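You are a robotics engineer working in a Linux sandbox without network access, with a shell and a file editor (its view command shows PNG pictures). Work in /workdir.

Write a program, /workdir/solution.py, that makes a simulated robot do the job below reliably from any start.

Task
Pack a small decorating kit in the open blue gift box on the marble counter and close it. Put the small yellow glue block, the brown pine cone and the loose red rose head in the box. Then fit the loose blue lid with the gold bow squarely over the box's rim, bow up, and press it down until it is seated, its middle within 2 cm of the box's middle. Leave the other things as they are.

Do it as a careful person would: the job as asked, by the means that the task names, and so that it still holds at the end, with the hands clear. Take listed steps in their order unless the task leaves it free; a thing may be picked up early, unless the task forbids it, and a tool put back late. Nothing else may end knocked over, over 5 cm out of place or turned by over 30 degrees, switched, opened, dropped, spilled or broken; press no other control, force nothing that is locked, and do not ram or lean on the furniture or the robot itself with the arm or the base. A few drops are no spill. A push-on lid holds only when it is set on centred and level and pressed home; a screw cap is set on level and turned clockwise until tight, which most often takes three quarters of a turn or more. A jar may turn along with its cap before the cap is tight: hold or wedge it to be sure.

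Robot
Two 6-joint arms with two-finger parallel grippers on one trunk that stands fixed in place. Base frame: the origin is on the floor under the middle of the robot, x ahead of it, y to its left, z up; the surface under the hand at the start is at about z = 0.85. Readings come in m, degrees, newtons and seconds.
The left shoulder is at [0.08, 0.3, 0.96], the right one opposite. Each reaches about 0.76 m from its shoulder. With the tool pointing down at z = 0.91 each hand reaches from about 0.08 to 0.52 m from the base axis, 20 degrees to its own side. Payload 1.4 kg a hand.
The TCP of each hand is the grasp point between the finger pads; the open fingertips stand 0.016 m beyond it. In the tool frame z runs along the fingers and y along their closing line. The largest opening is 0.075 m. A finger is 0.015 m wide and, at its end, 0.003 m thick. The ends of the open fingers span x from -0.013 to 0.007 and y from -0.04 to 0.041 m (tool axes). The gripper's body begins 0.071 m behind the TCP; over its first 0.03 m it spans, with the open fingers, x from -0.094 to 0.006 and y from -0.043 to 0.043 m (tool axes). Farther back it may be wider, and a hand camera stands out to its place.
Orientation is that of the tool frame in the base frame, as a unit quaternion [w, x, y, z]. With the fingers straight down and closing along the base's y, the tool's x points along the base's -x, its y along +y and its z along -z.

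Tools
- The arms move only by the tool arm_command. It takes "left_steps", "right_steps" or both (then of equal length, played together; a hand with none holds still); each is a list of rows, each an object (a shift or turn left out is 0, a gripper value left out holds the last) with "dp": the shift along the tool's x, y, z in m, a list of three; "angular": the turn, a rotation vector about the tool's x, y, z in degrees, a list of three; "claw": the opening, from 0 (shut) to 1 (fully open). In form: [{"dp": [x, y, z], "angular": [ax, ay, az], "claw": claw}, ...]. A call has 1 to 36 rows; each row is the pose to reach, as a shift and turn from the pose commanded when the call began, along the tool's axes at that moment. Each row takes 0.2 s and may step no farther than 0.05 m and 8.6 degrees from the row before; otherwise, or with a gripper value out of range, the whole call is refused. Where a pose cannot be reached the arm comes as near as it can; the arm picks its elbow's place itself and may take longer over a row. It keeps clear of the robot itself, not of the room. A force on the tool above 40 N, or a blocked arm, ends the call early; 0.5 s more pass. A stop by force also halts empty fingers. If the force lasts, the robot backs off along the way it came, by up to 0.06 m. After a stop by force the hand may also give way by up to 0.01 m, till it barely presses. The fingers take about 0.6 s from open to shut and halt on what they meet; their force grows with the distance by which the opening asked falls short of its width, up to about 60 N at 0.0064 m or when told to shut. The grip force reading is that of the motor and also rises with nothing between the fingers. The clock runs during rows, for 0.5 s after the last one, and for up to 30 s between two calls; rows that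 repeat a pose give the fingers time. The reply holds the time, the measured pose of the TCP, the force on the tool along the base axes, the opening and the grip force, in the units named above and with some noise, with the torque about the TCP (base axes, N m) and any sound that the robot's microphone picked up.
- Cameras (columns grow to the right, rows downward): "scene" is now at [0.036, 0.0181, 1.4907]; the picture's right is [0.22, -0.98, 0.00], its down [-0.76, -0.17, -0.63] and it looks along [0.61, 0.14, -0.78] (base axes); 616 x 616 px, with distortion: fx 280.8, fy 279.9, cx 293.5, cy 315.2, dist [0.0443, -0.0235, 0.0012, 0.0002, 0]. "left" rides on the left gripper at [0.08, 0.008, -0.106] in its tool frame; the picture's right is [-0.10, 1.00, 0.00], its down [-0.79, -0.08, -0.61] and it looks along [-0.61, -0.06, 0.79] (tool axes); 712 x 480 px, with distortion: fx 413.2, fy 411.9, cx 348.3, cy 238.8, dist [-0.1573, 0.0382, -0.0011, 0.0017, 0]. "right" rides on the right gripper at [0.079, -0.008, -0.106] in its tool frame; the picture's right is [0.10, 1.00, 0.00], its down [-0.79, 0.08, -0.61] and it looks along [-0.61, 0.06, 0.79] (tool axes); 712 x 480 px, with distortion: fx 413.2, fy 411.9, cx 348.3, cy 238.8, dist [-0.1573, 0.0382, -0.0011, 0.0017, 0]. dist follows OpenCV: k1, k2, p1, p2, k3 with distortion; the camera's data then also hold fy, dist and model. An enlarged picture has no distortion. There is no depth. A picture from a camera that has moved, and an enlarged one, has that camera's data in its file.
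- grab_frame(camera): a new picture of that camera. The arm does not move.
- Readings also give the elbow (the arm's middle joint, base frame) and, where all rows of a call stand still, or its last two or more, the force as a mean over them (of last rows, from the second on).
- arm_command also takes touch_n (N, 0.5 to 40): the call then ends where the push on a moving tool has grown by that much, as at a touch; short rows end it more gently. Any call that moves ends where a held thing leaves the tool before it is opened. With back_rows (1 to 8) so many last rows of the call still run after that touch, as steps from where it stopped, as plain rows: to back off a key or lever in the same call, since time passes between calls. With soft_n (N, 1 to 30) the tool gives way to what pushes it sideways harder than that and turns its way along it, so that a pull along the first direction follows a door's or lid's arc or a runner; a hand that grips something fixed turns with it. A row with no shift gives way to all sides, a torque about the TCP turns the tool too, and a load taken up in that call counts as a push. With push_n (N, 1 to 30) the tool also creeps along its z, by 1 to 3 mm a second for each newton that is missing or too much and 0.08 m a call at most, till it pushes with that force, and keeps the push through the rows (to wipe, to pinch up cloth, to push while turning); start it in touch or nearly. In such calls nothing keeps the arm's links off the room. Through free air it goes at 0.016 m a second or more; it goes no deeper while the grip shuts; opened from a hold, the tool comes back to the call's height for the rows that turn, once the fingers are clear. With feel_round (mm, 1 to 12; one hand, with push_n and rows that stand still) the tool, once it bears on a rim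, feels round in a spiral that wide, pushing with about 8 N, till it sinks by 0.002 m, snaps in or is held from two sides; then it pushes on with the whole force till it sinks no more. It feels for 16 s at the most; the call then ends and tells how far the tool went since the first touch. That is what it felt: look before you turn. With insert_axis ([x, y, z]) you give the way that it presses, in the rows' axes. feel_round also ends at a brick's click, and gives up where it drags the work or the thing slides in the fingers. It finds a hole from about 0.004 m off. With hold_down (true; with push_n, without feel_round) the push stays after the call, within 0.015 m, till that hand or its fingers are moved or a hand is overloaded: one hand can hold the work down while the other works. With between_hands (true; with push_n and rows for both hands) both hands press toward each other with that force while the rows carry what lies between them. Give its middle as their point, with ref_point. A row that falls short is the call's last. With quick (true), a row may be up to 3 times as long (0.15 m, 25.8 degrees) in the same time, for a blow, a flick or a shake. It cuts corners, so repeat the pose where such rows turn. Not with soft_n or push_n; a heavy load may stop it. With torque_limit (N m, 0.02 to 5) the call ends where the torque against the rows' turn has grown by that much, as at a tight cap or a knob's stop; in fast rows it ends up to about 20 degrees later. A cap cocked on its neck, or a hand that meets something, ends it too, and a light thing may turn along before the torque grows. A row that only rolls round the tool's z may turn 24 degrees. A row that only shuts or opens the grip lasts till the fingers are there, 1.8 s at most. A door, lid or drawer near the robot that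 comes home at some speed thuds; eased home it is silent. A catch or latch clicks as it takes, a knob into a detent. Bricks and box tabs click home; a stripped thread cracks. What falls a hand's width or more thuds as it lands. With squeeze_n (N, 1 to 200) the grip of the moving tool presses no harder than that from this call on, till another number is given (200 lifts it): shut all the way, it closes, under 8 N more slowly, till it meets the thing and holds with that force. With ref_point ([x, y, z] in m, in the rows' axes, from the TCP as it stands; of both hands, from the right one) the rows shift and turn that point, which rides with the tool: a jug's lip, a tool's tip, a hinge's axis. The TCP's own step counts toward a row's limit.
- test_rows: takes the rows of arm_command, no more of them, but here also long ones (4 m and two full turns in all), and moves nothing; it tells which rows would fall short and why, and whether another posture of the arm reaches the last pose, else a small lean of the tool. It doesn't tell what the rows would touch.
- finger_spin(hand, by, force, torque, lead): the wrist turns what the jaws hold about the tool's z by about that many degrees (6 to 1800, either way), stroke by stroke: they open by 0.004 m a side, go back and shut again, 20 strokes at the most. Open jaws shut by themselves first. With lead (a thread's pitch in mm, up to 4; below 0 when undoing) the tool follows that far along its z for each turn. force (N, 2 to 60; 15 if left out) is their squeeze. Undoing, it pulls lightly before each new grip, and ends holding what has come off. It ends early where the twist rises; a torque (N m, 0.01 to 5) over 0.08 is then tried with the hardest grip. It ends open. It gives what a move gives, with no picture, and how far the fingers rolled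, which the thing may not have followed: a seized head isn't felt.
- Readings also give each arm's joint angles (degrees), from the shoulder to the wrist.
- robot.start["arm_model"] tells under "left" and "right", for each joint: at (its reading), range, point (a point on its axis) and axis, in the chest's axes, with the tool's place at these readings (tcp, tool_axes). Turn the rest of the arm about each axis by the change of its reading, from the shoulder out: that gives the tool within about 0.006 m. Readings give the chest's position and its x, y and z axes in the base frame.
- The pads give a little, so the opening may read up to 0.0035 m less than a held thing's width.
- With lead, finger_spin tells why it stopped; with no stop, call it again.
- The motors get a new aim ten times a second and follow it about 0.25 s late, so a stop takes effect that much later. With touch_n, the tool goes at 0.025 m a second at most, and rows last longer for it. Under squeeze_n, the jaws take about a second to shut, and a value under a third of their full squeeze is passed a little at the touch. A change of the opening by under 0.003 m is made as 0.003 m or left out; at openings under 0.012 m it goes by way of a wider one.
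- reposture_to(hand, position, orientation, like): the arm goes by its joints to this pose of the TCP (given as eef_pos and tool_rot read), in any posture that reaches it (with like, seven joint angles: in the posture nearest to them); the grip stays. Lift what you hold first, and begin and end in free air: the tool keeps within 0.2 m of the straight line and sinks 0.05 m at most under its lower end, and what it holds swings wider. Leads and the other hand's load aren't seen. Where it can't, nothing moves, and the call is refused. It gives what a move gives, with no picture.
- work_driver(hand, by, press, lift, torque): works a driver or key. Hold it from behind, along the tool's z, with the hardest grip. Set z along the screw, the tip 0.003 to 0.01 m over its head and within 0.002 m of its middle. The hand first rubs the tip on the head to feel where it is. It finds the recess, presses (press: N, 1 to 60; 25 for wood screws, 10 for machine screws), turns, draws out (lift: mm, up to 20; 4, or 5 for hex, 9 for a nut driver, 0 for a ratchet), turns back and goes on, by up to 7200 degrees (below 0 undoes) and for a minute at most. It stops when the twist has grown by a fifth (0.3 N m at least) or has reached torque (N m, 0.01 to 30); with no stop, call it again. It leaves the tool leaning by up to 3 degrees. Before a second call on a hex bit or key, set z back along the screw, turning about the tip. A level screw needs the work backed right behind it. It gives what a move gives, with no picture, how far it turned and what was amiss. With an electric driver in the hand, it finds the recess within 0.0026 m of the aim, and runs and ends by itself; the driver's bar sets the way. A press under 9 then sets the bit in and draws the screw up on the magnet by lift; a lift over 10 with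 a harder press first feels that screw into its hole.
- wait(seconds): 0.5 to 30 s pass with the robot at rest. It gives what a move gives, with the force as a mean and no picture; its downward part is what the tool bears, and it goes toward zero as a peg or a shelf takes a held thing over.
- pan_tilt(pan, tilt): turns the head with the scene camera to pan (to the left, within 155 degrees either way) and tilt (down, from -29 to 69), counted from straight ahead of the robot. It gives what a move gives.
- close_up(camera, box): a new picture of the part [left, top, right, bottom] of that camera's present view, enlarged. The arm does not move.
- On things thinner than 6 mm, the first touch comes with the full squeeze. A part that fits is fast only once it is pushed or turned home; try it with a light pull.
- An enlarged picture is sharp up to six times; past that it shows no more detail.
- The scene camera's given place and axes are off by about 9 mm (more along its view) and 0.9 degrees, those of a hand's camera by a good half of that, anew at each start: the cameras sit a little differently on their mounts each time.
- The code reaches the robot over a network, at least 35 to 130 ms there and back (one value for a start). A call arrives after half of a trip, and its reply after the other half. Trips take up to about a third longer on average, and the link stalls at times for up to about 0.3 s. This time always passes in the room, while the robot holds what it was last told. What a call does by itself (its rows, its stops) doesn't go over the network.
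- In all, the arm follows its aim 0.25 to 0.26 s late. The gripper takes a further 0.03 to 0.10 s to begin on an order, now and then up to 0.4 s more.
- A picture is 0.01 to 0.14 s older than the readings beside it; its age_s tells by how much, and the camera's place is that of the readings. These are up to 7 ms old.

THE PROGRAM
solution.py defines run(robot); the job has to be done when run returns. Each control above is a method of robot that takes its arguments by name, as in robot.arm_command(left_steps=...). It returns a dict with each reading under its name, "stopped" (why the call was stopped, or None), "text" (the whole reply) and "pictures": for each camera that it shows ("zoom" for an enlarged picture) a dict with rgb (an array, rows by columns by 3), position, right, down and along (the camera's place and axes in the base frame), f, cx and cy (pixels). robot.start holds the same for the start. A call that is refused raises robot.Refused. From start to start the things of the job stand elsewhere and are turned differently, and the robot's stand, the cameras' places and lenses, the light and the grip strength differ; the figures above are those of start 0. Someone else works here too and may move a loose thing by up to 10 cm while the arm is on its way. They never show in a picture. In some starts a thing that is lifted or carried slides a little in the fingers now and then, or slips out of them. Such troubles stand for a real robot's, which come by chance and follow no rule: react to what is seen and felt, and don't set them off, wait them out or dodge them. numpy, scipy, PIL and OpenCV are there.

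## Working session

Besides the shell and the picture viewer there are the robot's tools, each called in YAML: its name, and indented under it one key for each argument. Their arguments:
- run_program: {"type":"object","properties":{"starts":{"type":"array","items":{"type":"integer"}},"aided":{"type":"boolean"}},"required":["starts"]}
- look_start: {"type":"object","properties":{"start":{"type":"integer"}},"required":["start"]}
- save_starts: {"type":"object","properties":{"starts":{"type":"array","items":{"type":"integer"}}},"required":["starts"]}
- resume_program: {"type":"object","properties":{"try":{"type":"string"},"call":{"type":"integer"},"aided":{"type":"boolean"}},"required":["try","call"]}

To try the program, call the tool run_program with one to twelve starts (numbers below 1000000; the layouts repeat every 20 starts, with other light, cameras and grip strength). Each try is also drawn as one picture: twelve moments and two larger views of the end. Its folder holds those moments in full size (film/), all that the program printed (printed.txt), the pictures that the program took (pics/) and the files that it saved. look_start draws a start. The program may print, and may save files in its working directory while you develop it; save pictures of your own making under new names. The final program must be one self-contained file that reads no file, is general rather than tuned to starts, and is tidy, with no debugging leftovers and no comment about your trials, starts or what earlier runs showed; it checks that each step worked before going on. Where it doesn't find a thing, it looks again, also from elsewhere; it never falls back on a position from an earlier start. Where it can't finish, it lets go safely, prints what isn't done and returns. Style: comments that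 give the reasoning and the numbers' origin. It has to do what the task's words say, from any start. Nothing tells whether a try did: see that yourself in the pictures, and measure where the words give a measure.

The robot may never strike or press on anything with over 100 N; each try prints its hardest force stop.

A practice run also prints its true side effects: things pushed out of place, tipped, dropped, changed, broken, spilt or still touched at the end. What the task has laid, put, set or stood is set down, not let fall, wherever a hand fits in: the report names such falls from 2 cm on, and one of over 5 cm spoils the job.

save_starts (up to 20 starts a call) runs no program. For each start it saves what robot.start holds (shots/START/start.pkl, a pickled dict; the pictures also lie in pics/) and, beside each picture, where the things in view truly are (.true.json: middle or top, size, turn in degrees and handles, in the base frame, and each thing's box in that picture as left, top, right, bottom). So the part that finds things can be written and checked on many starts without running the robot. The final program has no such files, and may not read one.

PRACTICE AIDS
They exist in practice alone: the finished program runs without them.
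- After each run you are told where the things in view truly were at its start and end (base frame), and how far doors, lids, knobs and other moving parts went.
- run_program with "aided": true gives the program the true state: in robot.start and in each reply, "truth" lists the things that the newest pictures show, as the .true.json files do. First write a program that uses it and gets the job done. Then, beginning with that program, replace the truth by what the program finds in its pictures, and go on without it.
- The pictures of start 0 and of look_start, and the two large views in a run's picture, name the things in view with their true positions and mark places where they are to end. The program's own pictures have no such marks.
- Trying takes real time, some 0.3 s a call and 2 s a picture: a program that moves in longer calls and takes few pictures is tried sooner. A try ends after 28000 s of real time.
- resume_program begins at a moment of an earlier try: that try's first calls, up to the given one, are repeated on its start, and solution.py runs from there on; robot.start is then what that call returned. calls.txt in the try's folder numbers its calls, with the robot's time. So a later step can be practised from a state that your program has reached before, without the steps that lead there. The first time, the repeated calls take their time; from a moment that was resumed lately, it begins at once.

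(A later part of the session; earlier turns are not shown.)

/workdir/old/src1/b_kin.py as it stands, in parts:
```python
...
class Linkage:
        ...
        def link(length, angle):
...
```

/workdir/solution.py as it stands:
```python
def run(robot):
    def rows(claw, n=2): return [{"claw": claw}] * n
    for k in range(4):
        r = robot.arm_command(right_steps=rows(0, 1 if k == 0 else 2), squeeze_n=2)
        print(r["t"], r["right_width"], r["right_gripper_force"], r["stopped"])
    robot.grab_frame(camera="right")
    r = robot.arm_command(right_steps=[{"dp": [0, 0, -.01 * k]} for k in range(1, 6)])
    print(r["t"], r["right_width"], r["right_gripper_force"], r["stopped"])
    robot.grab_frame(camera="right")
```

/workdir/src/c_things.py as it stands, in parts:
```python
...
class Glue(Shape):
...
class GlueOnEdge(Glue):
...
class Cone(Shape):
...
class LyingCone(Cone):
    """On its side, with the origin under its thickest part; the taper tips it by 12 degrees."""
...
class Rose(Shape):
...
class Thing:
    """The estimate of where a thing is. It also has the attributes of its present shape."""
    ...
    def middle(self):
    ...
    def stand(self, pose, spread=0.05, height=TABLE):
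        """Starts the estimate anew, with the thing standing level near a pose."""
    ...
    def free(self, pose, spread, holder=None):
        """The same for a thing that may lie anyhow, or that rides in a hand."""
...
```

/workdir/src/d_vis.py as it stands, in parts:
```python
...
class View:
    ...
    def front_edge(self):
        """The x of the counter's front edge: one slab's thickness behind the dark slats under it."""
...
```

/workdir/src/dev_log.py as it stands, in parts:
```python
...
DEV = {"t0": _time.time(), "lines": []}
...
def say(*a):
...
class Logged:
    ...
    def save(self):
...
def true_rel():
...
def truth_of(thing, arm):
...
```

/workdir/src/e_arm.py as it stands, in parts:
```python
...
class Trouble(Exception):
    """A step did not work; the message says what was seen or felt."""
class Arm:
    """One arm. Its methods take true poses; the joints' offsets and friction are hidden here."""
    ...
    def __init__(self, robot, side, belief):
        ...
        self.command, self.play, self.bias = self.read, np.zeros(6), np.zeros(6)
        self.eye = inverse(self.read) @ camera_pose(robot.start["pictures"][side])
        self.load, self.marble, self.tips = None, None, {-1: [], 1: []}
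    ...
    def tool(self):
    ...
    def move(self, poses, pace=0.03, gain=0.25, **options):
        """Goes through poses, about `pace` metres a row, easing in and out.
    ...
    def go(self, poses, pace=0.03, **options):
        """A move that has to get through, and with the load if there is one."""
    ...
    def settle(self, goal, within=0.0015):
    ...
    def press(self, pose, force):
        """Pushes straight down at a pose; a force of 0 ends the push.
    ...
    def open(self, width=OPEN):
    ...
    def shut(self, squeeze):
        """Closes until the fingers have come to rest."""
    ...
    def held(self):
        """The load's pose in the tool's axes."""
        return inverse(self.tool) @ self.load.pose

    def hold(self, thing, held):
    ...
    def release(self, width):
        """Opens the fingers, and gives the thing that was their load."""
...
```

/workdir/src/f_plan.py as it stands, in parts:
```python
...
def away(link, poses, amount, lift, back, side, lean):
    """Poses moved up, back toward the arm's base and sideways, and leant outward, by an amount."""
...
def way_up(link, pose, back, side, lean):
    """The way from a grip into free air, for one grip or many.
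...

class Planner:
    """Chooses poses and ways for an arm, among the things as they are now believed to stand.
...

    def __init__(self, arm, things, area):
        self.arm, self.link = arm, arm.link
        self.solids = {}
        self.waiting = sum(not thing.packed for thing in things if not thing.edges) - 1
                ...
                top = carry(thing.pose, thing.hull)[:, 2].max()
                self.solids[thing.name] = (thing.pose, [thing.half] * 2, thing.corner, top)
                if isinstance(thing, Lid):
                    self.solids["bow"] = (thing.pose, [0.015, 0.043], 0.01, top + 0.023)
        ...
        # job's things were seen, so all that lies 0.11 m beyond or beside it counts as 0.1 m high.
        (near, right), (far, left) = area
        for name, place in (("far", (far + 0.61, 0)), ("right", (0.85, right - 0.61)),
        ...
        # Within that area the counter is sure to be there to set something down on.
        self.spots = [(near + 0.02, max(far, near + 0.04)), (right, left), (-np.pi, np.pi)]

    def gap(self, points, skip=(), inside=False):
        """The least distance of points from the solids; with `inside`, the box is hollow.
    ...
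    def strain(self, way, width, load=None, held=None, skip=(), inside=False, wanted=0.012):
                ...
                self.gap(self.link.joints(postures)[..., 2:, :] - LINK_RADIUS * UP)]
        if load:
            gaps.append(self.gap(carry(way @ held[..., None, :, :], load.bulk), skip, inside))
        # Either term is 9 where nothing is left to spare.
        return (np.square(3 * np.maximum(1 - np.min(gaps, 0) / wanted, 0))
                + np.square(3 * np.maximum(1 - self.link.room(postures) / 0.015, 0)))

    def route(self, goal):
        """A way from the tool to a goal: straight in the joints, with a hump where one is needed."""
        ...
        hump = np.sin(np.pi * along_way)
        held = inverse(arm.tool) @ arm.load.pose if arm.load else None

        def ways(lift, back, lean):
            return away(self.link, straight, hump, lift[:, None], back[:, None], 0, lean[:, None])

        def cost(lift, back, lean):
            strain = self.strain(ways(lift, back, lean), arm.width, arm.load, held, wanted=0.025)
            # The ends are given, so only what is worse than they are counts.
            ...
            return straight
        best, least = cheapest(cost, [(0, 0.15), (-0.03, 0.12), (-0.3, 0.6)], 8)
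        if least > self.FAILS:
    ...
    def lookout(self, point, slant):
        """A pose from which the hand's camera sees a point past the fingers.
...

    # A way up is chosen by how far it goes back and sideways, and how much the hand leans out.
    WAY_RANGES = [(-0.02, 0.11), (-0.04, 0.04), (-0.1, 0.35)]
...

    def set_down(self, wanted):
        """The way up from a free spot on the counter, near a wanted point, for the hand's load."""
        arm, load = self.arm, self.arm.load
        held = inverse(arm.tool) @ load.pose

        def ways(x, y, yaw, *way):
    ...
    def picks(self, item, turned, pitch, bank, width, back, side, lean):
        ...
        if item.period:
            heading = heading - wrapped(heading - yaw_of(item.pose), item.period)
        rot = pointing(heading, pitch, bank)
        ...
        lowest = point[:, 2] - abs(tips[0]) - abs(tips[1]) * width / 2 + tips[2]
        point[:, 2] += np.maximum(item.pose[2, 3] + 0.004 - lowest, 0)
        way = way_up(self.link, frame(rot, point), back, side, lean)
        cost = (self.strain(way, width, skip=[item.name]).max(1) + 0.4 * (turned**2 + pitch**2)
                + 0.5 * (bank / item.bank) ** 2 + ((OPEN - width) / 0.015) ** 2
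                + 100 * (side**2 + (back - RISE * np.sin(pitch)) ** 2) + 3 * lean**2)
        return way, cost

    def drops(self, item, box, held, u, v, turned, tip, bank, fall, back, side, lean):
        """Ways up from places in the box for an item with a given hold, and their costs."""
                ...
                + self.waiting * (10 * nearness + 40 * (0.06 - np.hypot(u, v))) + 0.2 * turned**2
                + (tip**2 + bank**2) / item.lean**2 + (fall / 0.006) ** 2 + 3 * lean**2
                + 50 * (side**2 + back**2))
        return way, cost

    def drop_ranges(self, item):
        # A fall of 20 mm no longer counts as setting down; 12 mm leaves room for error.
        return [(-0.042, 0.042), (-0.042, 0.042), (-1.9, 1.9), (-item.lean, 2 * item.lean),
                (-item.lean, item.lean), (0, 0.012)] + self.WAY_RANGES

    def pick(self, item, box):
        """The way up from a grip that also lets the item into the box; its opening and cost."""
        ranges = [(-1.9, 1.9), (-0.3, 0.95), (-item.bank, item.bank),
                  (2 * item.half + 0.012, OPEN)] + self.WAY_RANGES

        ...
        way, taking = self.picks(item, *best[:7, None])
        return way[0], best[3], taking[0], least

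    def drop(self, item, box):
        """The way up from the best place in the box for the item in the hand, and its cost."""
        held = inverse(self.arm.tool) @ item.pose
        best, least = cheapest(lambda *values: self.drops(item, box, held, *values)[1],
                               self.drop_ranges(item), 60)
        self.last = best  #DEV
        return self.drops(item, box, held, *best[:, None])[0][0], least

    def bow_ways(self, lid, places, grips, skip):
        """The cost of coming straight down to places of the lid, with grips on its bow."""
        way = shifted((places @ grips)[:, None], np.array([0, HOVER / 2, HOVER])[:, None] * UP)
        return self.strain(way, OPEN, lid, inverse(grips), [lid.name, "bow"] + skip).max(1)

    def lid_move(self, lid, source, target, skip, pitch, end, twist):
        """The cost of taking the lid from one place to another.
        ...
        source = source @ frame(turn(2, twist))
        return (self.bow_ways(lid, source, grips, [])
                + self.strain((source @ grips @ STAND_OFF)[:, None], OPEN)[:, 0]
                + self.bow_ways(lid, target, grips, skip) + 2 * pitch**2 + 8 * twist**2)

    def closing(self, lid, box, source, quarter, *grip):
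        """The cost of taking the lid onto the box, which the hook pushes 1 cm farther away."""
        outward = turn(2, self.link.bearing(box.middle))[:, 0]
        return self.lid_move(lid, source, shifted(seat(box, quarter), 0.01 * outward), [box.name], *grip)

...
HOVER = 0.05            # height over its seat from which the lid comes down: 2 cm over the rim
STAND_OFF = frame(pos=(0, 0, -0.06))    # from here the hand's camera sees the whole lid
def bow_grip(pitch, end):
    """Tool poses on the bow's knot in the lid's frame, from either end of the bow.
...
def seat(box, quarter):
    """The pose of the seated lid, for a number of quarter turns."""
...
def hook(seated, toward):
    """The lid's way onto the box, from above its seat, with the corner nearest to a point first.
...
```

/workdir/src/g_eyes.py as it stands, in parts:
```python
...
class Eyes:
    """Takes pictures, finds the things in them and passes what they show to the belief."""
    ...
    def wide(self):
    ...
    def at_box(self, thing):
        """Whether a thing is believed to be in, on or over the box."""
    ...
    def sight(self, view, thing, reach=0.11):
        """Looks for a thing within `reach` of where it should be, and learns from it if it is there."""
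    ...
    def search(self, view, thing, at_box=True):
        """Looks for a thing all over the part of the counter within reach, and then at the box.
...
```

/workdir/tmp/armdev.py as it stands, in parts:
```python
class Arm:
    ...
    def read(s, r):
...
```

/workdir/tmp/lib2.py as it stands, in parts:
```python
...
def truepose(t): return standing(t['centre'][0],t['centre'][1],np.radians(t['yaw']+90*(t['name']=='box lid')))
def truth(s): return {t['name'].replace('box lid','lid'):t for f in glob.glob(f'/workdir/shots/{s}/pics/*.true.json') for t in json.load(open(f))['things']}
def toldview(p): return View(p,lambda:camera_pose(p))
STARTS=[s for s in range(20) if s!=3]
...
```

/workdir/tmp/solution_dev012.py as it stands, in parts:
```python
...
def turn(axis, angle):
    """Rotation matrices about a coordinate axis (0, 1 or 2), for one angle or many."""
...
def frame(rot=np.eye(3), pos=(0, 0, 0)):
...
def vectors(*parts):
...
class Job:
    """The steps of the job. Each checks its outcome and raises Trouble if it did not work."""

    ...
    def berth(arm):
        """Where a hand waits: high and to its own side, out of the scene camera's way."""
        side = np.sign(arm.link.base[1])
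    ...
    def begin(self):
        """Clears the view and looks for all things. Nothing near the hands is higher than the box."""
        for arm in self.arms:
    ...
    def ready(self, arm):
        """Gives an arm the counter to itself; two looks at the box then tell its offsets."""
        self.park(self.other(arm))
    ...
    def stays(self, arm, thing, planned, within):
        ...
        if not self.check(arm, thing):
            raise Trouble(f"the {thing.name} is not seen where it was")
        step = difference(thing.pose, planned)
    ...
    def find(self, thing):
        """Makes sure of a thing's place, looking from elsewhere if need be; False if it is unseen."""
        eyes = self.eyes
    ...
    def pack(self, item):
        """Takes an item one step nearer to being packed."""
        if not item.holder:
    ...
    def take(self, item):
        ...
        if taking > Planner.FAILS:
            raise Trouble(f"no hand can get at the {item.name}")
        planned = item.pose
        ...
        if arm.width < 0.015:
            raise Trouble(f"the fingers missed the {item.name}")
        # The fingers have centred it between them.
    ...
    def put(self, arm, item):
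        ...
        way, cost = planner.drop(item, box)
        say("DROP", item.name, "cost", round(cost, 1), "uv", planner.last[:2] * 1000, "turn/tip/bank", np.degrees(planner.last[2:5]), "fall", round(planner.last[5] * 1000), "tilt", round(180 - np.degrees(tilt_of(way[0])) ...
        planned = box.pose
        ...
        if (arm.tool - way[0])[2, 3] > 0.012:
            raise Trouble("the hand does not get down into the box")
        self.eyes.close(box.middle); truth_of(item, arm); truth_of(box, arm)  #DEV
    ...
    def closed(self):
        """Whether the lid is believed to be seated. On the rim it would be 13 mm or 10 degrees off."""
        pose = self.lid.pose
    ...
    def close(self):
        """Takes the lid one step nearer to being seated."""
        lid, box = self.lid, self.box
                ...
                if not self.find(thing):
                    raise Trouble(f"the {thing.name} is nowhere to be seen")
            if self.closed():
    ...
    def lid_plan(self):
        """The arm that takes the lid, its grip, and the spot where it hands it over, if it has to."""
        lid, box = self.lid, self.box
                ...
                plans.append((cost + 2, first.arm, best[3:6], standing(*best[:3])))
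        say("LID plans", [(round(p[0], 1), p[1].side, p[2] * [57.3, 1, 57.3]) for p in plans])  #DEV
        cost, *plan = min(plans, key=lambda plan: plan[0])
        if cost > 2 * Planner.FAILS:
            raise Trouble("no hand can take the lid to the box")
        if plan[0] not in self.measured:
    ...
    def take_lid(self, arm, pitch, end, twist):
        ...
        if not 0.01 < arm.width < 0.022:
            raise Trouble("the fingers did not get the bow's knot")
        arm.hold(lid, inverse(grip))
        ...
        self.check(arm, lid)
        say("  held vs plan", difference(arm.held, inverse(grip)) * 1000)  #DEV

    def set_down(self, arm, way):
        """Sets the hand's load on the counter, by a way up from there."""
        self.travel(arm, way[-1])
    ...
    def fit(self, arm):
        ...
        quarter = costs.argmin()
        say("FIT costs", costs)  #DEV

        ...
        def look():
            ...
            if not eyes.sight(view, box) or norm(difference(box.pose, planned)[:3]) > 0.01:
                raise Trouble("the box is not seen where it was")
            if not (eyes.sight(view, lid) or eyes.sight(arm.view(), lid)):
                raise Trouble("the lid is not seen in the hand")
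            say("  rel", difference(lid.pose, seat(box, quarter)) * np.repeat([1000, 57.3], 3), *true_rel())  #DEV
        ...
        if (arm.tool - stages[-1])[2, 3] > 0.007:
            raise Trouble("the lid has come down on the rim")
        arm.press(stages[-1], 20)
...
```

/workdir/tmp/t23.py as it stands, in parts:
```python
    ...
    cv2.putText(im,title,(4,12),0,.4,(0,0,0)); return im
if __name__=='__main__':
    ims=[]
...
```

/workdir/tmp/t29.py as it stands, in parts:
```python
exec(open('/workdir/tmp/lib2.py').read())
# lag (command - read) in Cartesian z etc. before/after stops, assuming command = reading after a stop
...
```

```bash
cd /workdir; python - <<'E'
s=open('src/f_plan.py').read()
def rep(a,b):
    global s
    assert s.count(a)==1,(s.count(a),a)
    s=s.replace(a,b)
rep('''    def __init__(self, arm, things, area):
        self.arm, self.link = arm, arm.link
''','''    def __init__(self, arm, things, area, edge):
        self.arm, self.link, self.edge = arm, arm.link, edge
''')
rep('(thing.pose, [thing.half] * 2, thing.corner, top)','(thing.pose, thing.half, thing.corner, top)')
rep('if isinstance(thing, Lid):','if thing.name == Lid.name:')
rep('self.spots = [(near + 0.02, max(far, near + 0.04)), (right, left), (-np.pi, np.pi)]','self.spots = [(edge + 0.08, max(far, edge + 0.15)), (right, left), (-np.pi, np.pi)]')
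rep('(near, right), (far, left) = area','(_, right), (far, left) = area')
rep('''        if load:
            gaps.append(self.gap(carry(way @ held[..., None, :, :], load.bulk), skip, inside))
        # Either term is 9 where nothing is left to spare.
        return (np.square(3 * np.maximum(1 - np.min(gaps, 0) / wanted, 0))
                + np.square(3 * np.maximum(1 - self.link.room(postures) / 0.015, 0)))
''','''        risk = 0
        if load:
            places = way @ held[..., None, :, :]
            gaps.append(self.gap(carry(places, load.bulk), skip, inside))
            # A load that is lost has to stay on the counter, and may roll about as far as it fell.
            reach = np.clip(places[..., 2, 3] - TABLE + 0.02, 0, 0.12)
            risk = 3 * np.square(np.maximum(self.edge + reach - places[..., 0, 3], 0) / 0.1)
        # Either square is 9 where nothing is left to spare.
        return (np.square(3 * np.maximum(1 - np.min(gaps, 0) / wanted, 0))
                + np.square(3 * np.maximum(1 - self.link.room(postures) / 0.015, 0)) + risk)
''')
rep('''        held = inverse(arm.tool) @ arm.load.pose if arm.load else None

        def ways(lift, back, lean):''','''
        def ways(lift, back, lean):''')
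rep('arm.width, arm.load, held, wanted=0.025)','arm.width, arm.load, arm.held, wanted=0.025)')
rep('[(0, 0.15), (-0.03, 0.12), (-0.3, 0.6)], 8)','[(0, 0.15), (-0.06, 0.12), (-0.3, 0.6)], 10)')
a=s.index('    # A way up is chosen'); b=s.index('    def set_down(')
s=s[:a]+'''    def peek(self, box, points):
        """The pose from which the hand's camera sees most of some points in and round the box."""
        def poses(turned, pitch, bank, *shift):
            rot = pointing(self.link.bearing(box.middle) + turned, pitch, bank)
            return frame(rot, box.middle + vectors(*shift))

        def cost(*values):
            tools = poses(*values)
            unseen = 1 - in_sight(tools @ self.arm.mount, box, points).mean(1)
            return self.strain(tools[:, None], OPEN, wanted=0.03)[:, 0] + 10 * unseen

        ranges = [(-2.2, 2.2), (-0.5, 1.1), (-0.9, 0.9), (-0.1, 0.15), (-0.15, 0.15), (0.07, 0.25)]
        return poses(*cheapest(cost, ranges, 40)[0])

    # A way up is chosen by how far it goes back and sideways, and how much the hand leans out.
    WAY_RANGES = [(-0.02, 0.11), (-0.04, 0.04), (-0.1, 0.35)]

    def way_out(self):
        """The way up into free air from where the hand is."""
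        arm, box = self.arm, self.solids.get(Box.name)
        inside = bool(box) and abs((inverse(box[0]) @ arm.tool)[:2, 3]).max() < BOX_HALF

        def cost(back, side, lean):
            strain = self.strain(way_up(self.link, arm.tool, back, side, lean), arm.width, arm.load,
                                 arm.held, inside=inside)
            return strain.mean(1) + 30 * (side**2 + back**2) + 3 * lean**2

        ranges = [(-0.08, 0.11), (-0.05, 0.05), (-0.2, 0.5)]
        return way_up(self.link, arm.tool, *cheapest(cost, ranges, 15)[0])

'''+s[b:]
rep('''        arm, load = self.arm, self.arm.load
        held = inverse(arm.tool) @ load.pose
''','''        load, held = self.arm.load, self.arm.held
''')
rep('''            heading = heading - wrapped(heading - yaw_of(item.pose), item.period)''','''            heading = heading - wrapped(heading - yaw_of(item.pose), min(item.period, np.pi))''')
rep('''        point[:, 2] += np.maximum(item.pose[2, 3] + 0.004 - lowest, 0)
        way = way_up(self.link, frame(rot, point), back, side, lean)
''','''        raised = np.maximum(item.pose[2, 3] + 0.004 - lowest, 0)
        way = way_up(self.link, frame(rot, point + raised[:, None] * UP), back, side, lean)
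''')
rep('''                + 0.5 * (bank / item.bank) ** 2 + ((OPEN - width) / 0.015) ** 2
''','''                + 0.5 * (bank / item.bank) ** 2 + (raised / 0.008) ** 2 + ((OPEN - width) / 0.015) ** 2
''')
rep('''    def drops(self, item, box, held, u, v, turned, tip, bank, fall, back, side, lean):''','''    def drops(self, item, box, held, u, v, turned, tip, bank, fall, back, side, lean):''')
rep('''                + (tip**2 + bank**2) / item.lean**2 + (fall / 0.006) ** 2 + 3 * lean**2
                + 50 * (side**2 + back**2))
        return way, cost
''','''                + (tip**2 + bank**2) / item.lean**2 + 3 * lean**2 + 50 * (side**2 + back**2))
        # A fall of 20 mm no longer counts as setting down; 12 mm leaves room for error.
        return way, cost + (fall / 0.006) ** 2 + (np.maximum(fall - 0.012, 0) / 0.003) ** 2
''')
rep('''        # A fall of 20 mm no longer counts as setting down; 12 mm leaves room for error.
        return [(-0.042''','''        return [(-0.042''')
rep('(-item.lean, item.lean), (0, 0.012)]','(-item.lean, item.lean), (0, 0.025)]')
rep('(2 * item.half + 0.012, OPEN)]','(2 * item.half[1] + 0.012, OPEN)]')
rep('''    def drop(self, item, box):
        """The way up from the best place in the box for the item in the hand, and its cost."""
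        held = inverse(self.arm.tool) @ item.pose
        best, least = cheapest(lambda *values: self.drops(item, box, held, *values)[1],
                               self.drop_ranges(item), 60)
''','''    def drop(self, item, box, blocked):
        """The way up from the best place in the box for the item in the hand, and its cost.

        `blocked` lists places, in the box's frame, where the hand did not get down.
        """
        held = self.arm.held

        def cost(u, v, *values):
            return (self.drops(item, box, held, u, v, *values)[1]
                    + sum(10 * ramp(np.hypot(u - x, v - y), 0.025, 0) for x, y in blocked))

        best, least = cheapest(cost, self.drop_ranges(item), 60)
''')
rep('''class Planner:''','''def in_sight(cameras, box, points):
    """Which points a hand's camera sees past the box's walls, for one pose of it or many."""
    x, y, z = np.moveaxis(carry(inverse(cameras), points), -1, 0)
    framed = (abs(x) < 0.7 * z) & (-0.45 * z < y) & (y < -0.1 * z)       # clear of the fingers
    return framed & past_walls(cameras[..., :3, 3], box, points)


def past_walls(eyes, box, points):
    """Whether the lines from low points up to an eye cross none of the box's walls."""
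    points, eyes = carry(inverse(box.pose), points), carry(inverse(box.pose), eyes[..., None, :])
    to_rim = (eyes - points) * (BOX_HIGH - points[:, 2:]) / (eyes - points)[..., 2:]
    inside = [abs(points + share * to_rim)[..., :2].max(-1) < BOX_HALF for share in (0, 0.3, 0.6, 1)]
    return np.all(inside, 0) | ~np.any(inside, 0)


class Planner:''')
open('src/f_plan.py','w').write(s)
s=open('src/e_arm.py').read()
rep('''        return inverse(self.tool) @ self.load.pose''','''        return inverse(self.tool) @ self.load.pose if self.load else None''')
open('src/e_arm.py','w').write(s)
E
cat > src/h_job.py <<'E'


# ---------------------------------------------------------------- the job

class Job:
    """The steps of the job. Each checks its outcome and raises Trouble if it did not work."""

    def __init__(self, robot):
        self.robot, belief = robot, Belief()
        self.left, self.right = self.arms = [Arm(robot, side, belief) for side in ("left", "right")]
        self.things = [Thing(belief, Box()), Thing(belief, Lid()), Thing(belief, Glue(), GlueOnEdge()),
                       Thing(belief, Cone(), LyingCone()), Thing(belief, Rose())]
        self.box, self.lid, *self.items = self.things
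        self.eyes = Eyes(robot, belief, self.arms, self.things)
        self.places, self.measured, self.blocked = [], [], []
        DEV["job"] = self  #DEV

    # ---- getting about

    def planner(self, arm):
        self.places += [thing.middle[:2] for thing in self.things
                        if thing.anchor is not None and not thing.holder]
        area = np.min(self.places, 0), np.max(self.places, 0)
        return Planner(arm, self.things, area, self.eyes.edge)

    def travel(self, arm, goal):
        arm.go(self.planner(arm).route(goal))

    @staticmethod
    def berth(arm):
        """Where a hand waits: high and to its own side, out of the scene camera's way."""
        side = np.sign(arm.link.base[1])
        return frame(pointing(side * 0.6, 0.6), [0.29, side * 0.46, TABLE + 0.21])

    def park(self, *arms):
        for arm in arms:
            if norm(arm.tool[:3, 3] - self.berth(arm)[:3, 3]) > 0.03:
                self.travel(arm, self.berth(arm))

    def other(self, arm):
        return self.left if arm is self.right else self.right

    def begin(self):
        """Clears the view and looks for all things. Nothing near the hands is higher than the box."""
        for arm in self.arms:
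            arm.view(self.robot.start["pictures"][arm.side])
            arm.go(between(arm.tool, away(arm.link, arm.tool, 1, 0.13, 0.02, 0, 0.2)))
            arm.view()
            arm.go(between(arm.tool, self.berth(arm)))
        self.robot.pan_tilt(pan=0, tilt=50)
        view = self.eyes.wide()
        say("EDGE", round(self.eyes.edge, 3))  #DEV
        self.places.append([self.eyes.edge + 0.1, 0])
        for thing in self.things:
            self.eyes.search(view, thing, at_box=False)

    def ready(self, arm):
        """Gives an arm the counter to itself; two looks at the box then tell its offsets."""
        self.park(self.other(arm))
        if arm not in self.measured:
            for slant in (0.4, -0.5):
                self.travel(arm, self.planner(arm).lookout(self.box.middle, slant))
                self.check(arm, self.box)
            self.measured.append(arm)

    # ---- looking

    def check(self, arm, thing):
        """Looks for a thing with the scene camera and a hand's; True if either saw it."""
        view = arm.view()
        seen = self.eyes.sight(self.eyes.close(thing.middle), thing) | self.eyes.sight(view, thing)
        truth_of(thing, arm)  #DEV
        return seen

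    def confirm(self, arm, thing, planned):
        """Makes sure that a thing is still about where it was when the hand's way was planned."""
        if not self.check(arm, thing):
            raise Trouble(f"the {thing.name} is not seen where it was")
        step = difference(thing.pose, planned)
        if norm(step[:3]) > 0.015 or thing.period and norm(step[3:]) > 10 * DEGREE:
            raise Trouble(f"the {thing.name} has moved")

    def find(self, thing):
        """Makes sure of a thing's place, looking from elsewhere if need be; False if it is unseen."""
        eyes = self.eyes
        for arms in ([], self.arms):
            self.park(*arms)
            if thing.anchor is not None and eyes.sight(eyes.close(thing.middle), thing):
                return True
        if eyes.search(eyes.wide(), thing):
            return True
        return any(eyes.search(view, thing) for view in self.other_views(thing))

    def other_views(self, thing):
        """Pictures from the hands' cameras of where a thing may be hidden from the scene camera."""
        box = self.box
        if thing.edges:
            for arm in self.arms:
                self.park(self.other(arm))
                point = np.array([self.eyes.edge + 0.15, arm.link.base[1] / 3, TABLE])
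                self.travel(arm, self.planner(arm).lookout(point, 0))
                yield arm.view()
            return
        # Places for an item in the box, and more thinly round it, that no picture has shown yet.
        inner, outer = np.linspace(-0.045, 0.045, 7), np.linspace(-0.15, 0.15, 7)
        points = carry(box.pose, [(x, y, 0.02) for x, y in product(inner, inner)] + [
            (x, y, 0.02) for x, y in product(outer, outer) if max(abs(x), abs(y)) > 0.09])
        points = points[~past_walls(self.eyes.whole.pose[:3, 3], box, points)]
        for arm in (self.right, self.left, self.right):
            if len(points):
                self.ready(arm)
                self.travel(arm, self.planner(arm).peek(box, points))
                view = arm.view()
                self.eyes.sight(view, box)
                say("PEEK", arm.side, len(points), in_sight(view.camera(), box, points).sum())  #DEV
                points = points[~in_sight(view.camera(), box, points)]
                yield view

    def require(self, thing):
        """Finds a thing. At the box it may be hidden from all sides; it then counts as being there."""
        covered = thing is self.box and self.eyes.at_box(self.lid)
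        if not (covered or self.find(thing) or self.eyes.at_box(thing) and not thing.edges):
            raise Trouble(f"the {thing.name} is nowhere to be seen")

    # ---- packing

    def pack(self, item):
        """Takes an item one step nearer to being packed."""
        if not item.holder:
            self.require(self.box)
            self.require(item)
            item.packed = self.eyes.at_box(item)
        if not item.holder and not item.packed:
            self.take(item)
        if item.holder:
            self.put(item.holder, item)

    def take(self, item):
        plans = []
        for arm in sorted(self.arms, key=lambda arm: norm(item.middle - arm.link.base)):
            plans.append((*self.planner(arm).pick(item, self.box), arm))
            if plans[-1][0] < 2 * Planner.FAILS and plans[-1][1] < Planner.FAILS:
                break
        total, taking, way, width, arm = min(plans, key=lambda plan: plan[0] + 3 * plan[1])
        say("PICK", item.name, type(item.shape).__name__, arm.side, "cost", round(taking, 1), round(total, 1), "width", round(width * 1000), "tilt", round(180 - np.degrees(tilt_of(way[0]))))  #DEV
        if taking > 2 * Planner.FAILS:
            raise Trouble(f"no hand can get at the {item.name}")
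        if arm not in self.measured:
            self.ready(arm)
            return self.take(item)
        planned = item.pose

        def follow():
            self.confirm(arm, item, planned)
            return shifted(way, (item.pose - planned)[:3, 3])

        self.ready(arm)
        self.travel(arm, way[-1])
        arm.go(follow()[:2:-1], 0.015, claw=width / OPEN)
        way = follow()
        arm.go(way[2::-1], 0.01)
        say("  err", difference(way[0], arm.tool) * 1000)  #DEV
        arm.settle(way[0], 0.0025)
        say("  err", difference(way[0], arm.tool) * 1000)  #DEV
        arm.shut(item.squeeze)
        say("  width", round(arm.width * 1000, 1), arm.reply[arm.side + "_gripper_force"])  #DEV
        if arm.width < 0.015:
            raise Trouble(f"the fingers missed the {item.name}")
        # The fingers have centred it between them.
        held = inverse(arm.tool) @ item.pose
        held[1, 3] -= carry(inverse(arm.tool), [item.middle])[0, 1]
        arm.hold(item, held)
        arm.go(self.planner(arm).way_out()[1:], 0.015)

    def put(self, arm, item):
        box = self.box
        self.check(arm, item)
        planner = self.planner(arm)
        way, cost = planner.drop(item, box, self.blocked)
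        say("DROP", item.name, "cost", round(cost, 1), "uv", planner.last[:2] * 1000, "turn/tip/bank", np.degrees(planner.last[2:5]), "fall", round(planner.last[5] * 1000), "tilt", round(180 - np.degrees(tilt_of(way[0]))))  #DEV
        if cost > 4 * Planner.FAILS:
            raise Trouble(f"the {item.name} does not go into the box as it is held")
        planned = box.pose
        self.travel(arm, way[-1])
        self.confirm(arm, box, planned)
        way = box.pose @ inverse(planned) @ way
        arm.go(way[:4:-1], 0.012)
        say("  err", difference(way[5], arm.tool) * 1000)  #DEV
        # The arm gives by about 1 mm a newton, so it goes on in short moves and stops when it lags.
        for first, last in ((4, 3), (2, 2), (1, 1), (0, 0)):
            arm.go(way[last:first + 1][::-1], 0.01, gain=0)
            say("  err", difference(way[last], arm.tool) * 1000, arm.reply[arm.side + "_force"], round(arm.width * 1000, 1))  #DEV
            if (arm.tool - way[last])[2, 3] > 0.01:
                break
        # After two places were blocked, the item may as well be laid on what is there.
        if (arm.tool - way[0])[2, 3] > (0.01 if len(self.blocked) < 2 else 0.03):
            self.blocked.append((inverse(box.pose) @ way[0] @ arm.held)[:2, 3])
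            raise Trouble("the hand does not get down into the box")
        self.eyes.close(box.middle); truth_of(item, arm); truth_of(box, arm)  #DEV
        arm.release(arm.width + 0.01).stand(item.pose, 0.004, TABLE + BOX_FLOOR)
        self.blocked = []
        arm.go(way[max(last, 1):], 0.012)
        arm.open()
        item.packed = self.check(arm, item) and self.eyes.at_box(item)

    # ---- closing

    def seated(self):
        """Whether the lid is believed to be seated. On the rim it would be 13 mm or 10 degrees off."""
        pose = self.lid.pose
        return (self.eyes.at_box(self.lid) and abs(pose[2, 3] - TABLE - LID_SEAT) < 0.006
                and tilt_of(pose) < 4 * DEGREE)

    def close(self, lid):
        """Takes the lid one step nearer to being seated."""
        if not lid.holder:
            self.require(lid)
            self.require(self.box)
            lid.packed = self.pressed and self.seated()
        if not lid.holder and not lid.packed:
            arm, grip, spot = self.lid_plan()
            self.take_lid(arm, *grip)
            if spot is not None:
                self.set_down(arm, shifted(spot, np.array([[0.0], [HOVER]]) * UP) @ inverse(arm.held))
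        if lid.holder:
            self.fit(lid.holder)

    def lid_plan(self):
        """The arm that takes the lid, its grip, and the spot where it hands it over, if it has to."""
        lid, box = self.lid, self.box
        planners = [self.planner(arm) for arm in self.arms]
        plans = []
        for planner in planners:
            best, cost = cheapest(partial(planner.closing, lid, box, lid.pose[None]),
                                  Planner.CLOSING_RANGES, 25)
            plans.append((cost, planner.arm, best[1:], None))
        for first, second in permutations(planners):
            def relay(x, y, yaw, *values):
                spot = standing(x, y, yaw)
                return (first.lid_move(lid, lid.pose[None], spot, [], *values[:3])
                        + second.closing(lid, box, spot, *values[3:]))

            if min(plan[0] for plan in plans) > 6:
                best, cost = cheapest(
                    relay, first.spots + Planner.GRIP_RANGES + Planner.CLOSING_RANGES, 50)
                plans.append((cost + 2, first.arm, best[3:6], standing(*best[:3])))
        say("LID plans", [(round(p[0], 1), p[1].side, p[2] * [57.3, 1, 57.3], p[3] is not None and p[3][:2, 3] * 1000) for p in plans])  #DEV
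        cost, arm, grip, spot = min(plans, key=lambda plan: plan[0])
        if cost > 2 * Planner.FAILS:
            raise Trouble("no hand can take the lid to the box")
        if arm not in self.measured:
            self.ready(arm)
            return self.lid_plan()
        return arm, grip, spot

    def take_lid(self, arm, pitch, end, twist):
        lid, planned, grip = self.lid, self.lid.pose, bow_grip(pitch, end)
        twisted = frame(turn(2, twist)) @ grip
        self.pressed = False
        self.ready(arm)
        self.travel(arm, planned @ twisted @ STAND_OFF)
        self.confirm(arm, lid, planned)
        goal = lid.pose @ twisted
        arm.go(between(arm.tool, goal), 0.012)
        arm.settle(goal)
        arm.shut(lid.squeeze)
        say("  width", round(arm.width * 1000, 1), arm.reply[arm.side + "_gripper_force"])  #DEV
        if not arm.EMPTY < arm.width < 0.022:
            raise Trouble("the fingers did not get the bow's knot")
        arm.hold(lid, inverse(grip))
        arm.go(between(arm.tool, shifted(arm.tool, HOVER * UP)), 0.015)
        self.check(arm, lid)
        say("  held vs plan", difference(arm.held, inverse(grip)) * 1000)  #DEV

    def set_down(self, arm, way):
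        """Sets the hand's load on the counter, by a way up from there."""
        self.travel(arm, way[-1])
        arm.go(way[::-1], 0.01, gain=0)
        arm.press(way[0], 2)
        arm.press(arm.tool, 0)
        thing = arm.release(OPEN)
        thing.stand(thing.pose, 0.01)
        arm.go(way[1:], 0.015)

    def fit(self, arm):
        lid, box, eyes = self.lid, self.box, self.eyes
        seats = np.array([seat(box, quarter) for quarter in range(4)])
        costs = self.planner(arm).bow_ways(lid, seats, inverse(arm.held), [box.name])
        quarter = costs.argmin()
        say("FIT costs", costs)  #DEV
        if costs.min() > 2 * Planner.FAILS:
            raise Trouble("the lid does not go onto the box as it is held")

        def look():
            """Measures box and lid in one picture, and gives the tool's way for them."""
            view, planned = eyes.close(box.middle + 0.07 * UP, 0.14), box.pose
            if not eyes.sight(view, box) or norm(difference(box.pose, planned)[:3]) > 0.01:
                raise Trouble("the box is not seen where it was")
            if not (eyes.sight(view, lid) or eyes.sight(arm.view(), lid)):
                raise Trouble("the lid is not seen in the hand")
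            say("  rel", difference(lid.pose, seat(box, quarter)) * np.repeat([1000, 57.3], 3), *true_rel())  #DEV
            return hook(seat(box, quarter), arm.link.base) @ inverse(arm.held)

        self.travel(arm, shifted(seats[quarter], HOVER * UP) @ inverse(arm.held))
        arm.go(between(arm.tool, look()[0]), 0.015)
        stages = look()
        arm.settle(stages[0])
        for stage in stages[1:]:
            arm.go(stage, 0.004, gain=0)
        arm.press(stages[-1], 8)
        say("  err", difference(stages[-1], arm.tool) * 1000)  #DEV
        if (arm.tool - stages[-1])[2, 3] > 0.007:
            raise Trouble("the lid has come down on the rim")
        arm.press(stages[-1], 22)
        arm.press(stages[-1], 0)
        self.pressed = True
        arm.release(OPEN)
        arm.go(between(arm.tool, shifted(arm.tool, HOVER * UP)), 0.015)
        self.check(arm, lid)
        self.park(arm)

    # ---- trouble

    def recover(self, unload):
        """Notes a lost load and backs the hands out into free air; to `unload`, sets a load down."""
        for arm in self.arms:
            thing = arm.load
            if thing:
                arm.shut(thing.squeeze)
            if thing and arm.width < arm.EMPTY:
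                say("LOST", thing.name, thing.middle * 1000)  #DEV
                arm.release(arm.width)
                if not self.eyes.at_box(thing):
                    thing.stand(thing.pose)
                elif thing.edges:
                    thing.free(standing(*thing.pose[:2, 3], yaw_of(thing.pose), TABLE + thing.on_box), 0.01)
                else:
                    thing.stand(thing.pose, height=TABLE + thing.on_box)
            elif not thing and arm.EMPTY < arm.width < 0.05:
                arm.open(arm.width + 0.01)
            if arm.tool[2, 3] < TABLE + 0.15:
                arm.move(self.planner(arm).way_out()[1:], 0.012)
            if arm.load and unload:
                self.set_down(arm, self.planner(arm).set_down(arm.load.middle))
                arm.move(self.planner(arm).way_out()[1:], 0.012)
            if not arm.load and arm.width < OPEN - 0.001:
                arm.open()

    def attempt(self, step, *arguments):
        """Runs a step, and tells whether it went through."""
        try:
            step(*arguments)
        except (Trouble, self.robot.Refused) as trouble:
            print(f"Mishap: {trouble}.")
            say("MISHAP", trouble)  #DEV
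            return False
        return True

    def persist(self, step, thing):
        """Repeats a step till its thing is in place. A load is taken anew after three mishaps."""
        mishaps = 0
        for _ in range(12):
            if thing.packed:
                return
            if self.attempt(step, thing):
                continue
            mishaps = mishaps + 1 if thing.holder else 0
            self.attempt(self.recover, mishaps >= 3)
        self.attempt(self.recover, True)

    def work(self):
        self.begin()
        for item in self.items:
            self.persist(self.pack, item)
        # Before the lid goes on, none of the kit may be left lying on the counter.
        self.park(*self.arms)
        view = self.eyes.wide()
        for item in self.items:
            if item.packed and self.eyes.search(view, item, at_box=False):
                item.packed = False
        for item in self.items:
            self.persist(self.pack, item)
        if all(item.packed for item in self.items):
            self.persist(self.close, self.lid)
E
sed -i 's/self.places, self.measured, self.blocked = \[\], \[\], \[\]/self.places, self.measured, self.blocked, self.pressed = [], [], [], False/' src/h_job.py
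python - <<'E'
s=open('/workdir/src/f_plan.py').read()
s=s.replace('''        """The way up from a grip that also lets the item into the box; its opening and cost."""''','''        """A grip that also lets the item into the box: both costs, its own, its way up and opening."""''')
s=s.replace("return way[0], best[3], taking[0], least","return least, taking[0], way[0], best[3]")
open('/workdir/src/f_plan.py','w').write(s)
E
cat > src/run.py <<'E'


def run(robot):
    robot = Logged(robot)  #DEV
    job = Job(robot)
    if not job.attempt(job.work):
        job.attempt(job.recover, True)
    job.attempt(job.park, *job.arms)
    for item in job.items:
        if not item.packed:
            print(f"Not done: the {item.name} is not in the box.")
    print("The kit is packed and the box is closed." if job.lid.packed
          else "Not done: the lid is not seated on the box.")
    robot.save()  #DEV
E
cat > build.sh <<'E'
#!/bin/bash
# dev build: ./build.sh [tmp/exp.py] ; final build: ./build.sh final
cd /workdir
if [ "$1" = final ]; then
  cat src/[a-z]_*.py src/run.py | grep -v '#DEV' > solution.py
else
  cat src/[a-z]_*.py src/dev_log.py src/run.py $1 > solution.py
fi
python -m py_compile solution.py && wc -l solution.py
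E
./build.sh; python -m pyflakes solution.py 2>&1 | head
```

```text
1823 solution.py
python3.13: No module named pyflakes
```

```bash
cd /workdir; python - <<'E'
def edit(f,*pairs):
    s=open(f).read()
    for a,b in zip(pairs[::2],pairs[1::2]):
        assert s.count(a)==1,(f,s.count(a),a)
        s=s.replace(a,b)
    open(f,'w').write(s)
edit('src/f_plan.py','''    def bow_ways(self, lid, places, grips, skip):
        """The cost of coming straight down to places of the lid, with grips on its bow."""
''','''    def bow_ways(self, lid, places, grips):
        """The cost of coming straight down to places of the lid, with grips on its bow."""
        on_box = [Box.name] if places[0, 2, 3] > TABLE + 0.03 else []
''','[lid.name, "bow"] + skip)','[lid.name, "bow"] + on_box)',
'def lid_move(self, lid, source, target, skip, pitch, end, twist):','def lid_move(self, lid, source, target, pitch, end, twist):',
'self.bow_ways(lid, source, grips, [])','self.bow_ways(lid, source, grips)',
'self.bow_ways(lid, target, grips, skip)','self.bow_ways(lid, target, grips)',
'0.01 * outward), [box.name], *grip)','0.01 * outward), *grip)')
edit('src/h_job.py','spot, [], *values[:3])','spot, *values[:3])','inverse(arm.held), [box.name])','inverse(arm.held))',
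'arm.press(stages[-1], 22)','arm.press(stages[-1], 25)',
'''        covered = thing is self.box and self.eyes.at_box(self.lid)
        if not (covered or self.find(thing) or self.eyes.at_box(thing) and not thing.edges):
            raise Trouble(f"the {thing.name} is nowhere to be seen")
''','''        if thing is self.box and self.eyes.at_box(self.lid) or self.find(thing):
            return
        if thing.edges or not self.eyes.at_box(thing):
            thing.anchor = None
            raise Trouble(f"the {thing.name} is nowhere to be seen")
        print(f"The {thing.name} went into the box, but is not to be seen there.")
''','''            if thing.packed:
                return
            if self.attempt(step, thing):
                continue
            mishaps = mishaps + 1 if thing.holder else 0
            self.attempt(self.recover, mishaps >= 3)
''','''            if thing.packed:
                return
            if self.attempt(step, thing):
                continue
            mishaps = mishaps + 1 if thing.holder else 0
            self.attempt(self.recover, mishaps >= 3)
            if thing.anchor is None or self.box.anchor is None:
                break
''')
E
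cat > tmp/ed.py <<'E'
def edit(f,*pairs):
    f='/workdir/src/'+f; s=open(f).read()
    for a,b in zip(pairs[::2],pairs[1::2]):
        assert s.count(a)==1,(f,s.count(a),a)
        s=s.replace(a,b)
    open(f,'w').write(s)
E
cat > tmp/t17.py <<'E'
exec(open('/workdir/tmp/lib2.py').read())
class Fake:
    def __init__(s,n): s.start=pickle.load(open(f'/workdir/shots/{n}/start.pkl','rb'))
def area(T):
    p=[t.middle[:2] for t in T]; return np.min(p,0),np.max(p,0)
def edge_of(s): return round(truth(s)['fern bunch']['centre'][0]-.13,2) if 0 else EDGE[s]
EDGE={}
def world(s):
    b=Belief(); r=Fake(s); tr=truth(s); T=[Thing(b,Box()),Thing(b,Lid()),Thing(b,Glue(),GlueOnEdge()),Thing(b,Cone(),LyingCone()),Thing(b,Rose())]
    for t in T: t.stand(truepose(tr[t.name]))
    EDGE[s]=toldview(r.start['pictures']['scene']).front_edge()
    return Arm(r,'left',b),Arm(r,'right',b),T
if __name__=='__main__':
  for s in [int(a) for a in sys.argv[1:]] or STARTS:
    L,R,T=world(s); box=T[0]; A=area(T); out=[]
    for it in T[2:]:
        P=Planner(R,T,A,EDGE[s]); c,ct,way,w=P.pick(it,box)
        R.read=way[0]; it.free(it.pose,.001,R); R.load=it; R.width=it.width
        P=Planner(R,T,A,EDGE[s]); up=P.way_out(); w2,c2=P.drop(it,box,[]); v=P.last; held=R.held
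        st=P.strain(w2,it.width+.008,it,held,[it.name],True,.008).max()
        out.append('%s %.1f/%.1f x%3.0f>%3.0f drop %.1f st %.1f f%.0f'%(it.name[:4],ct,c,1000*(it.middle[0]-EDGE[s]),1000*((up[-1]@held)[0,3]-EDGE[s]),c2,st,v[5]*1000))
        it.stand(w2[0]@held,height=TABLE+BOX_FLOOR); R.load=None; it.packed=True
    pts=carry(box.pose,[(x,y,.02) for x,y in product(np.linspace(-.045,.045,7),repeat=2)]); pts=pts[~past_walls(np.array([.04,0,1.49]),box,pts)]; n=[len(pts)]
    for arm in (R,L,R):
        if len(pts): pts=pts[~in_sight(Planner(arm,T,A,EDGE[s]).peek(box,pts)@arm.mount,box,pts)]; n.append(len(pts))
    print('%2d e%.3f'%(s,EDGE[s]),' | '.join(out),n,flush=True)
E
time python tmp/t17.py
```

```text
 0 e0.346 glue 0.7/3.3 x 32>106 drop 2.6 st 0.0 f2 | pine 0.1/2.3 x187>162 drop 2.2 st 0.1 f0 | rose 1.5/5.4 x229>229 drop 3.8 st 2.3 f6 [19, 0]
 1 e0.400 glue 0.5/3.8 x 20>106 drop 3.2 st 0.1 f1 | pine 0.6/3.3 x230>201 drop 2.6 st 0.4 f0 | rose 0.0/0.7 x110>108 drop 0.5 st 0.1 f1 [21, 0]
 2 e0.408 glue 0.7/3.5 x151>143 drop 2.9 st 0.1 f2 | pine 1.0/4.7 x215>192 drop 3.6 st 0.9 f4 | rose 0.3/1.5 x 78>106 drop 0.8 st 0.4 f1 [21, 0]
 4 e0.438 glue 0.7/3.6 x-20> 75 drop 2.8 st 0.3 f2 | pine 0.1/3.3 x101>109 drop 3.3 st 0.7 f0 | rose 2.0/10.5 x169>169 drop 7.0 st 3.7 f11 [14, 0]
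 5 e0.354 glue 0.7/4.3 x 18>108 drop 3.6 st 0.1 f2 | pine 0.7/6.1 x200>201 drop 5.0 st 1.4 f5 | rose 2.0/10.2 x111>118 drop 7.4 st 5.8 f6 [21, 0]
 6 e0.348 glue 1.3/4.0 x192>192 drop 2.7 st 0.1 f3 | pine 0.2/2.5 x232>210 drop 2.3 st 0.0 f0 | rose 1.8/9.1 x 49>107 drop 6.8 st 2.6 f12 [13, 0]
 7 e0.396 glue 0.7/3.5 x 30>107 drop 3.0 st 0.2 f3 | pine 0.2/2.3 x 67>108 drop 2.1 st 0.0 f0 | rose 0.4/3.5 x163>147 drop 1.8 st 0.6 f5 [21, 0]
 8 e0.342 glue 0.7/4.0 x 27>108 drop 3.3 st 0.1 f2 | pine 0.8/9.5 x263>263 drop 8.5 st 3.4 f11 | rose 0.9/6.0 x172>172 drop 4.8 st 1.5 f10 [28, 0]
 9 e0.354 glue 0.6/3.3 x150>150 drop 2.6 st 0.0 f2 | pine 0.1/2.3 x235>204 drop 2.2 st 0.0 f0 | rose 2.3/9.9 x 73>109 drop 7.4 st 2.2 f12 [21, 0]
10 e0.404 glue 0.6/3.2 x 19>101 drop 2.6 st 0.1 f2 | pine 0.2/2.7 x130>122 drop 2.4 st 0.1 f0 | rose 0.8/5.0 x 75>109 drop 4.5 st 2.0 f8 [19, 0]
11 e0.370 glue 1.0/4.5 x 32>106 drop 3.4 st 0.1 f0 | pine 0.9/6.2 x132>132 drop 3.8 st 1.0 f2 | rose 2.1/7.8 x169>169 drop 4.6 st 2.2 f8 [14, 0]
12 e0.460 glue 0.9/4.1 x123>123 drop 3.3 st 0.0 f1 | pine 0.8/5.6 x205>177 drop 4.1 st 0.9 f2 | rose 2.2/8.4 x139>139 drop 5.9 st 3.2 f9 [25, 0]
13 e0.398 glue 0.7/3.3 x 59>107 drop 2.6 st 0.0 f2 | pine 0.2/2.6 x206>179 drop 2.3 st 0.2 f0 | rose 1.2/4.7 x228>228 drop 2.4 st 0.9 f5 [19, 0]
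14 e0.412 glue 0.7/3.4 x 20>105 drop 2.6 st 0.1 f2 | pine 0.8/3.5 x134>115 drop 2.6 st 0.0 f1 | rose 1.8/6.0 x175>169 drop 1.2 st 0.1 f2 [21, 0]
15 e0.418 glue 0.9/5.3 x 57>108 drop 4.3 st 0.3 f4 | pine 0.5/7.7 x163>163 drop 6.8 st 3.0 f9 | rose 1.5/9.7 x 31>107 drop 7.7 st 4.5 f10 [28, 0]
16 e0.408 glue 1.8/4.7 x146>146 drop 2.6 st 0.1 f2 | pine 0.2/2.5 x 85>111 drop 2.3 st 0.1 f0 | rose 2.0/9.9 x202>202 drop 7.5 st 3.9 f10 [21, 0]
17 e0.432 glue 1.1/6.7 x 72>109 drop 5.5 st 0.4 f5 | pine 0.7/15.1 x220>212 drop 14.5 st 9.0 f12 | rose 2.5/14.9 x185>185 drop 11.5 st 7.3 f12 [28, 0]
18 e0.394 glue 0.6/3.3 x108>117 drop 2.6 st 0.1 f2 | pine 0.4/3.5 x258>231 drop 2.9 st 0.2 f1 | rose 0.3/1.6 x212>183 drop 1.2 st 0.5 f0 [13, 0]
19 e0.426 glue 0.8/3.7 x 27>108 drop 2.9 st 0.1 f4 | pine 0.6/3.1 x223>194 drop 2.3 st 0.0 f1 | rose 1.4/9.0 x159>133 drop 6.7 st 5.7 f5 [25, 0]
real	4m54.186s
user	5m14.054s
sys	0m4.477s
```

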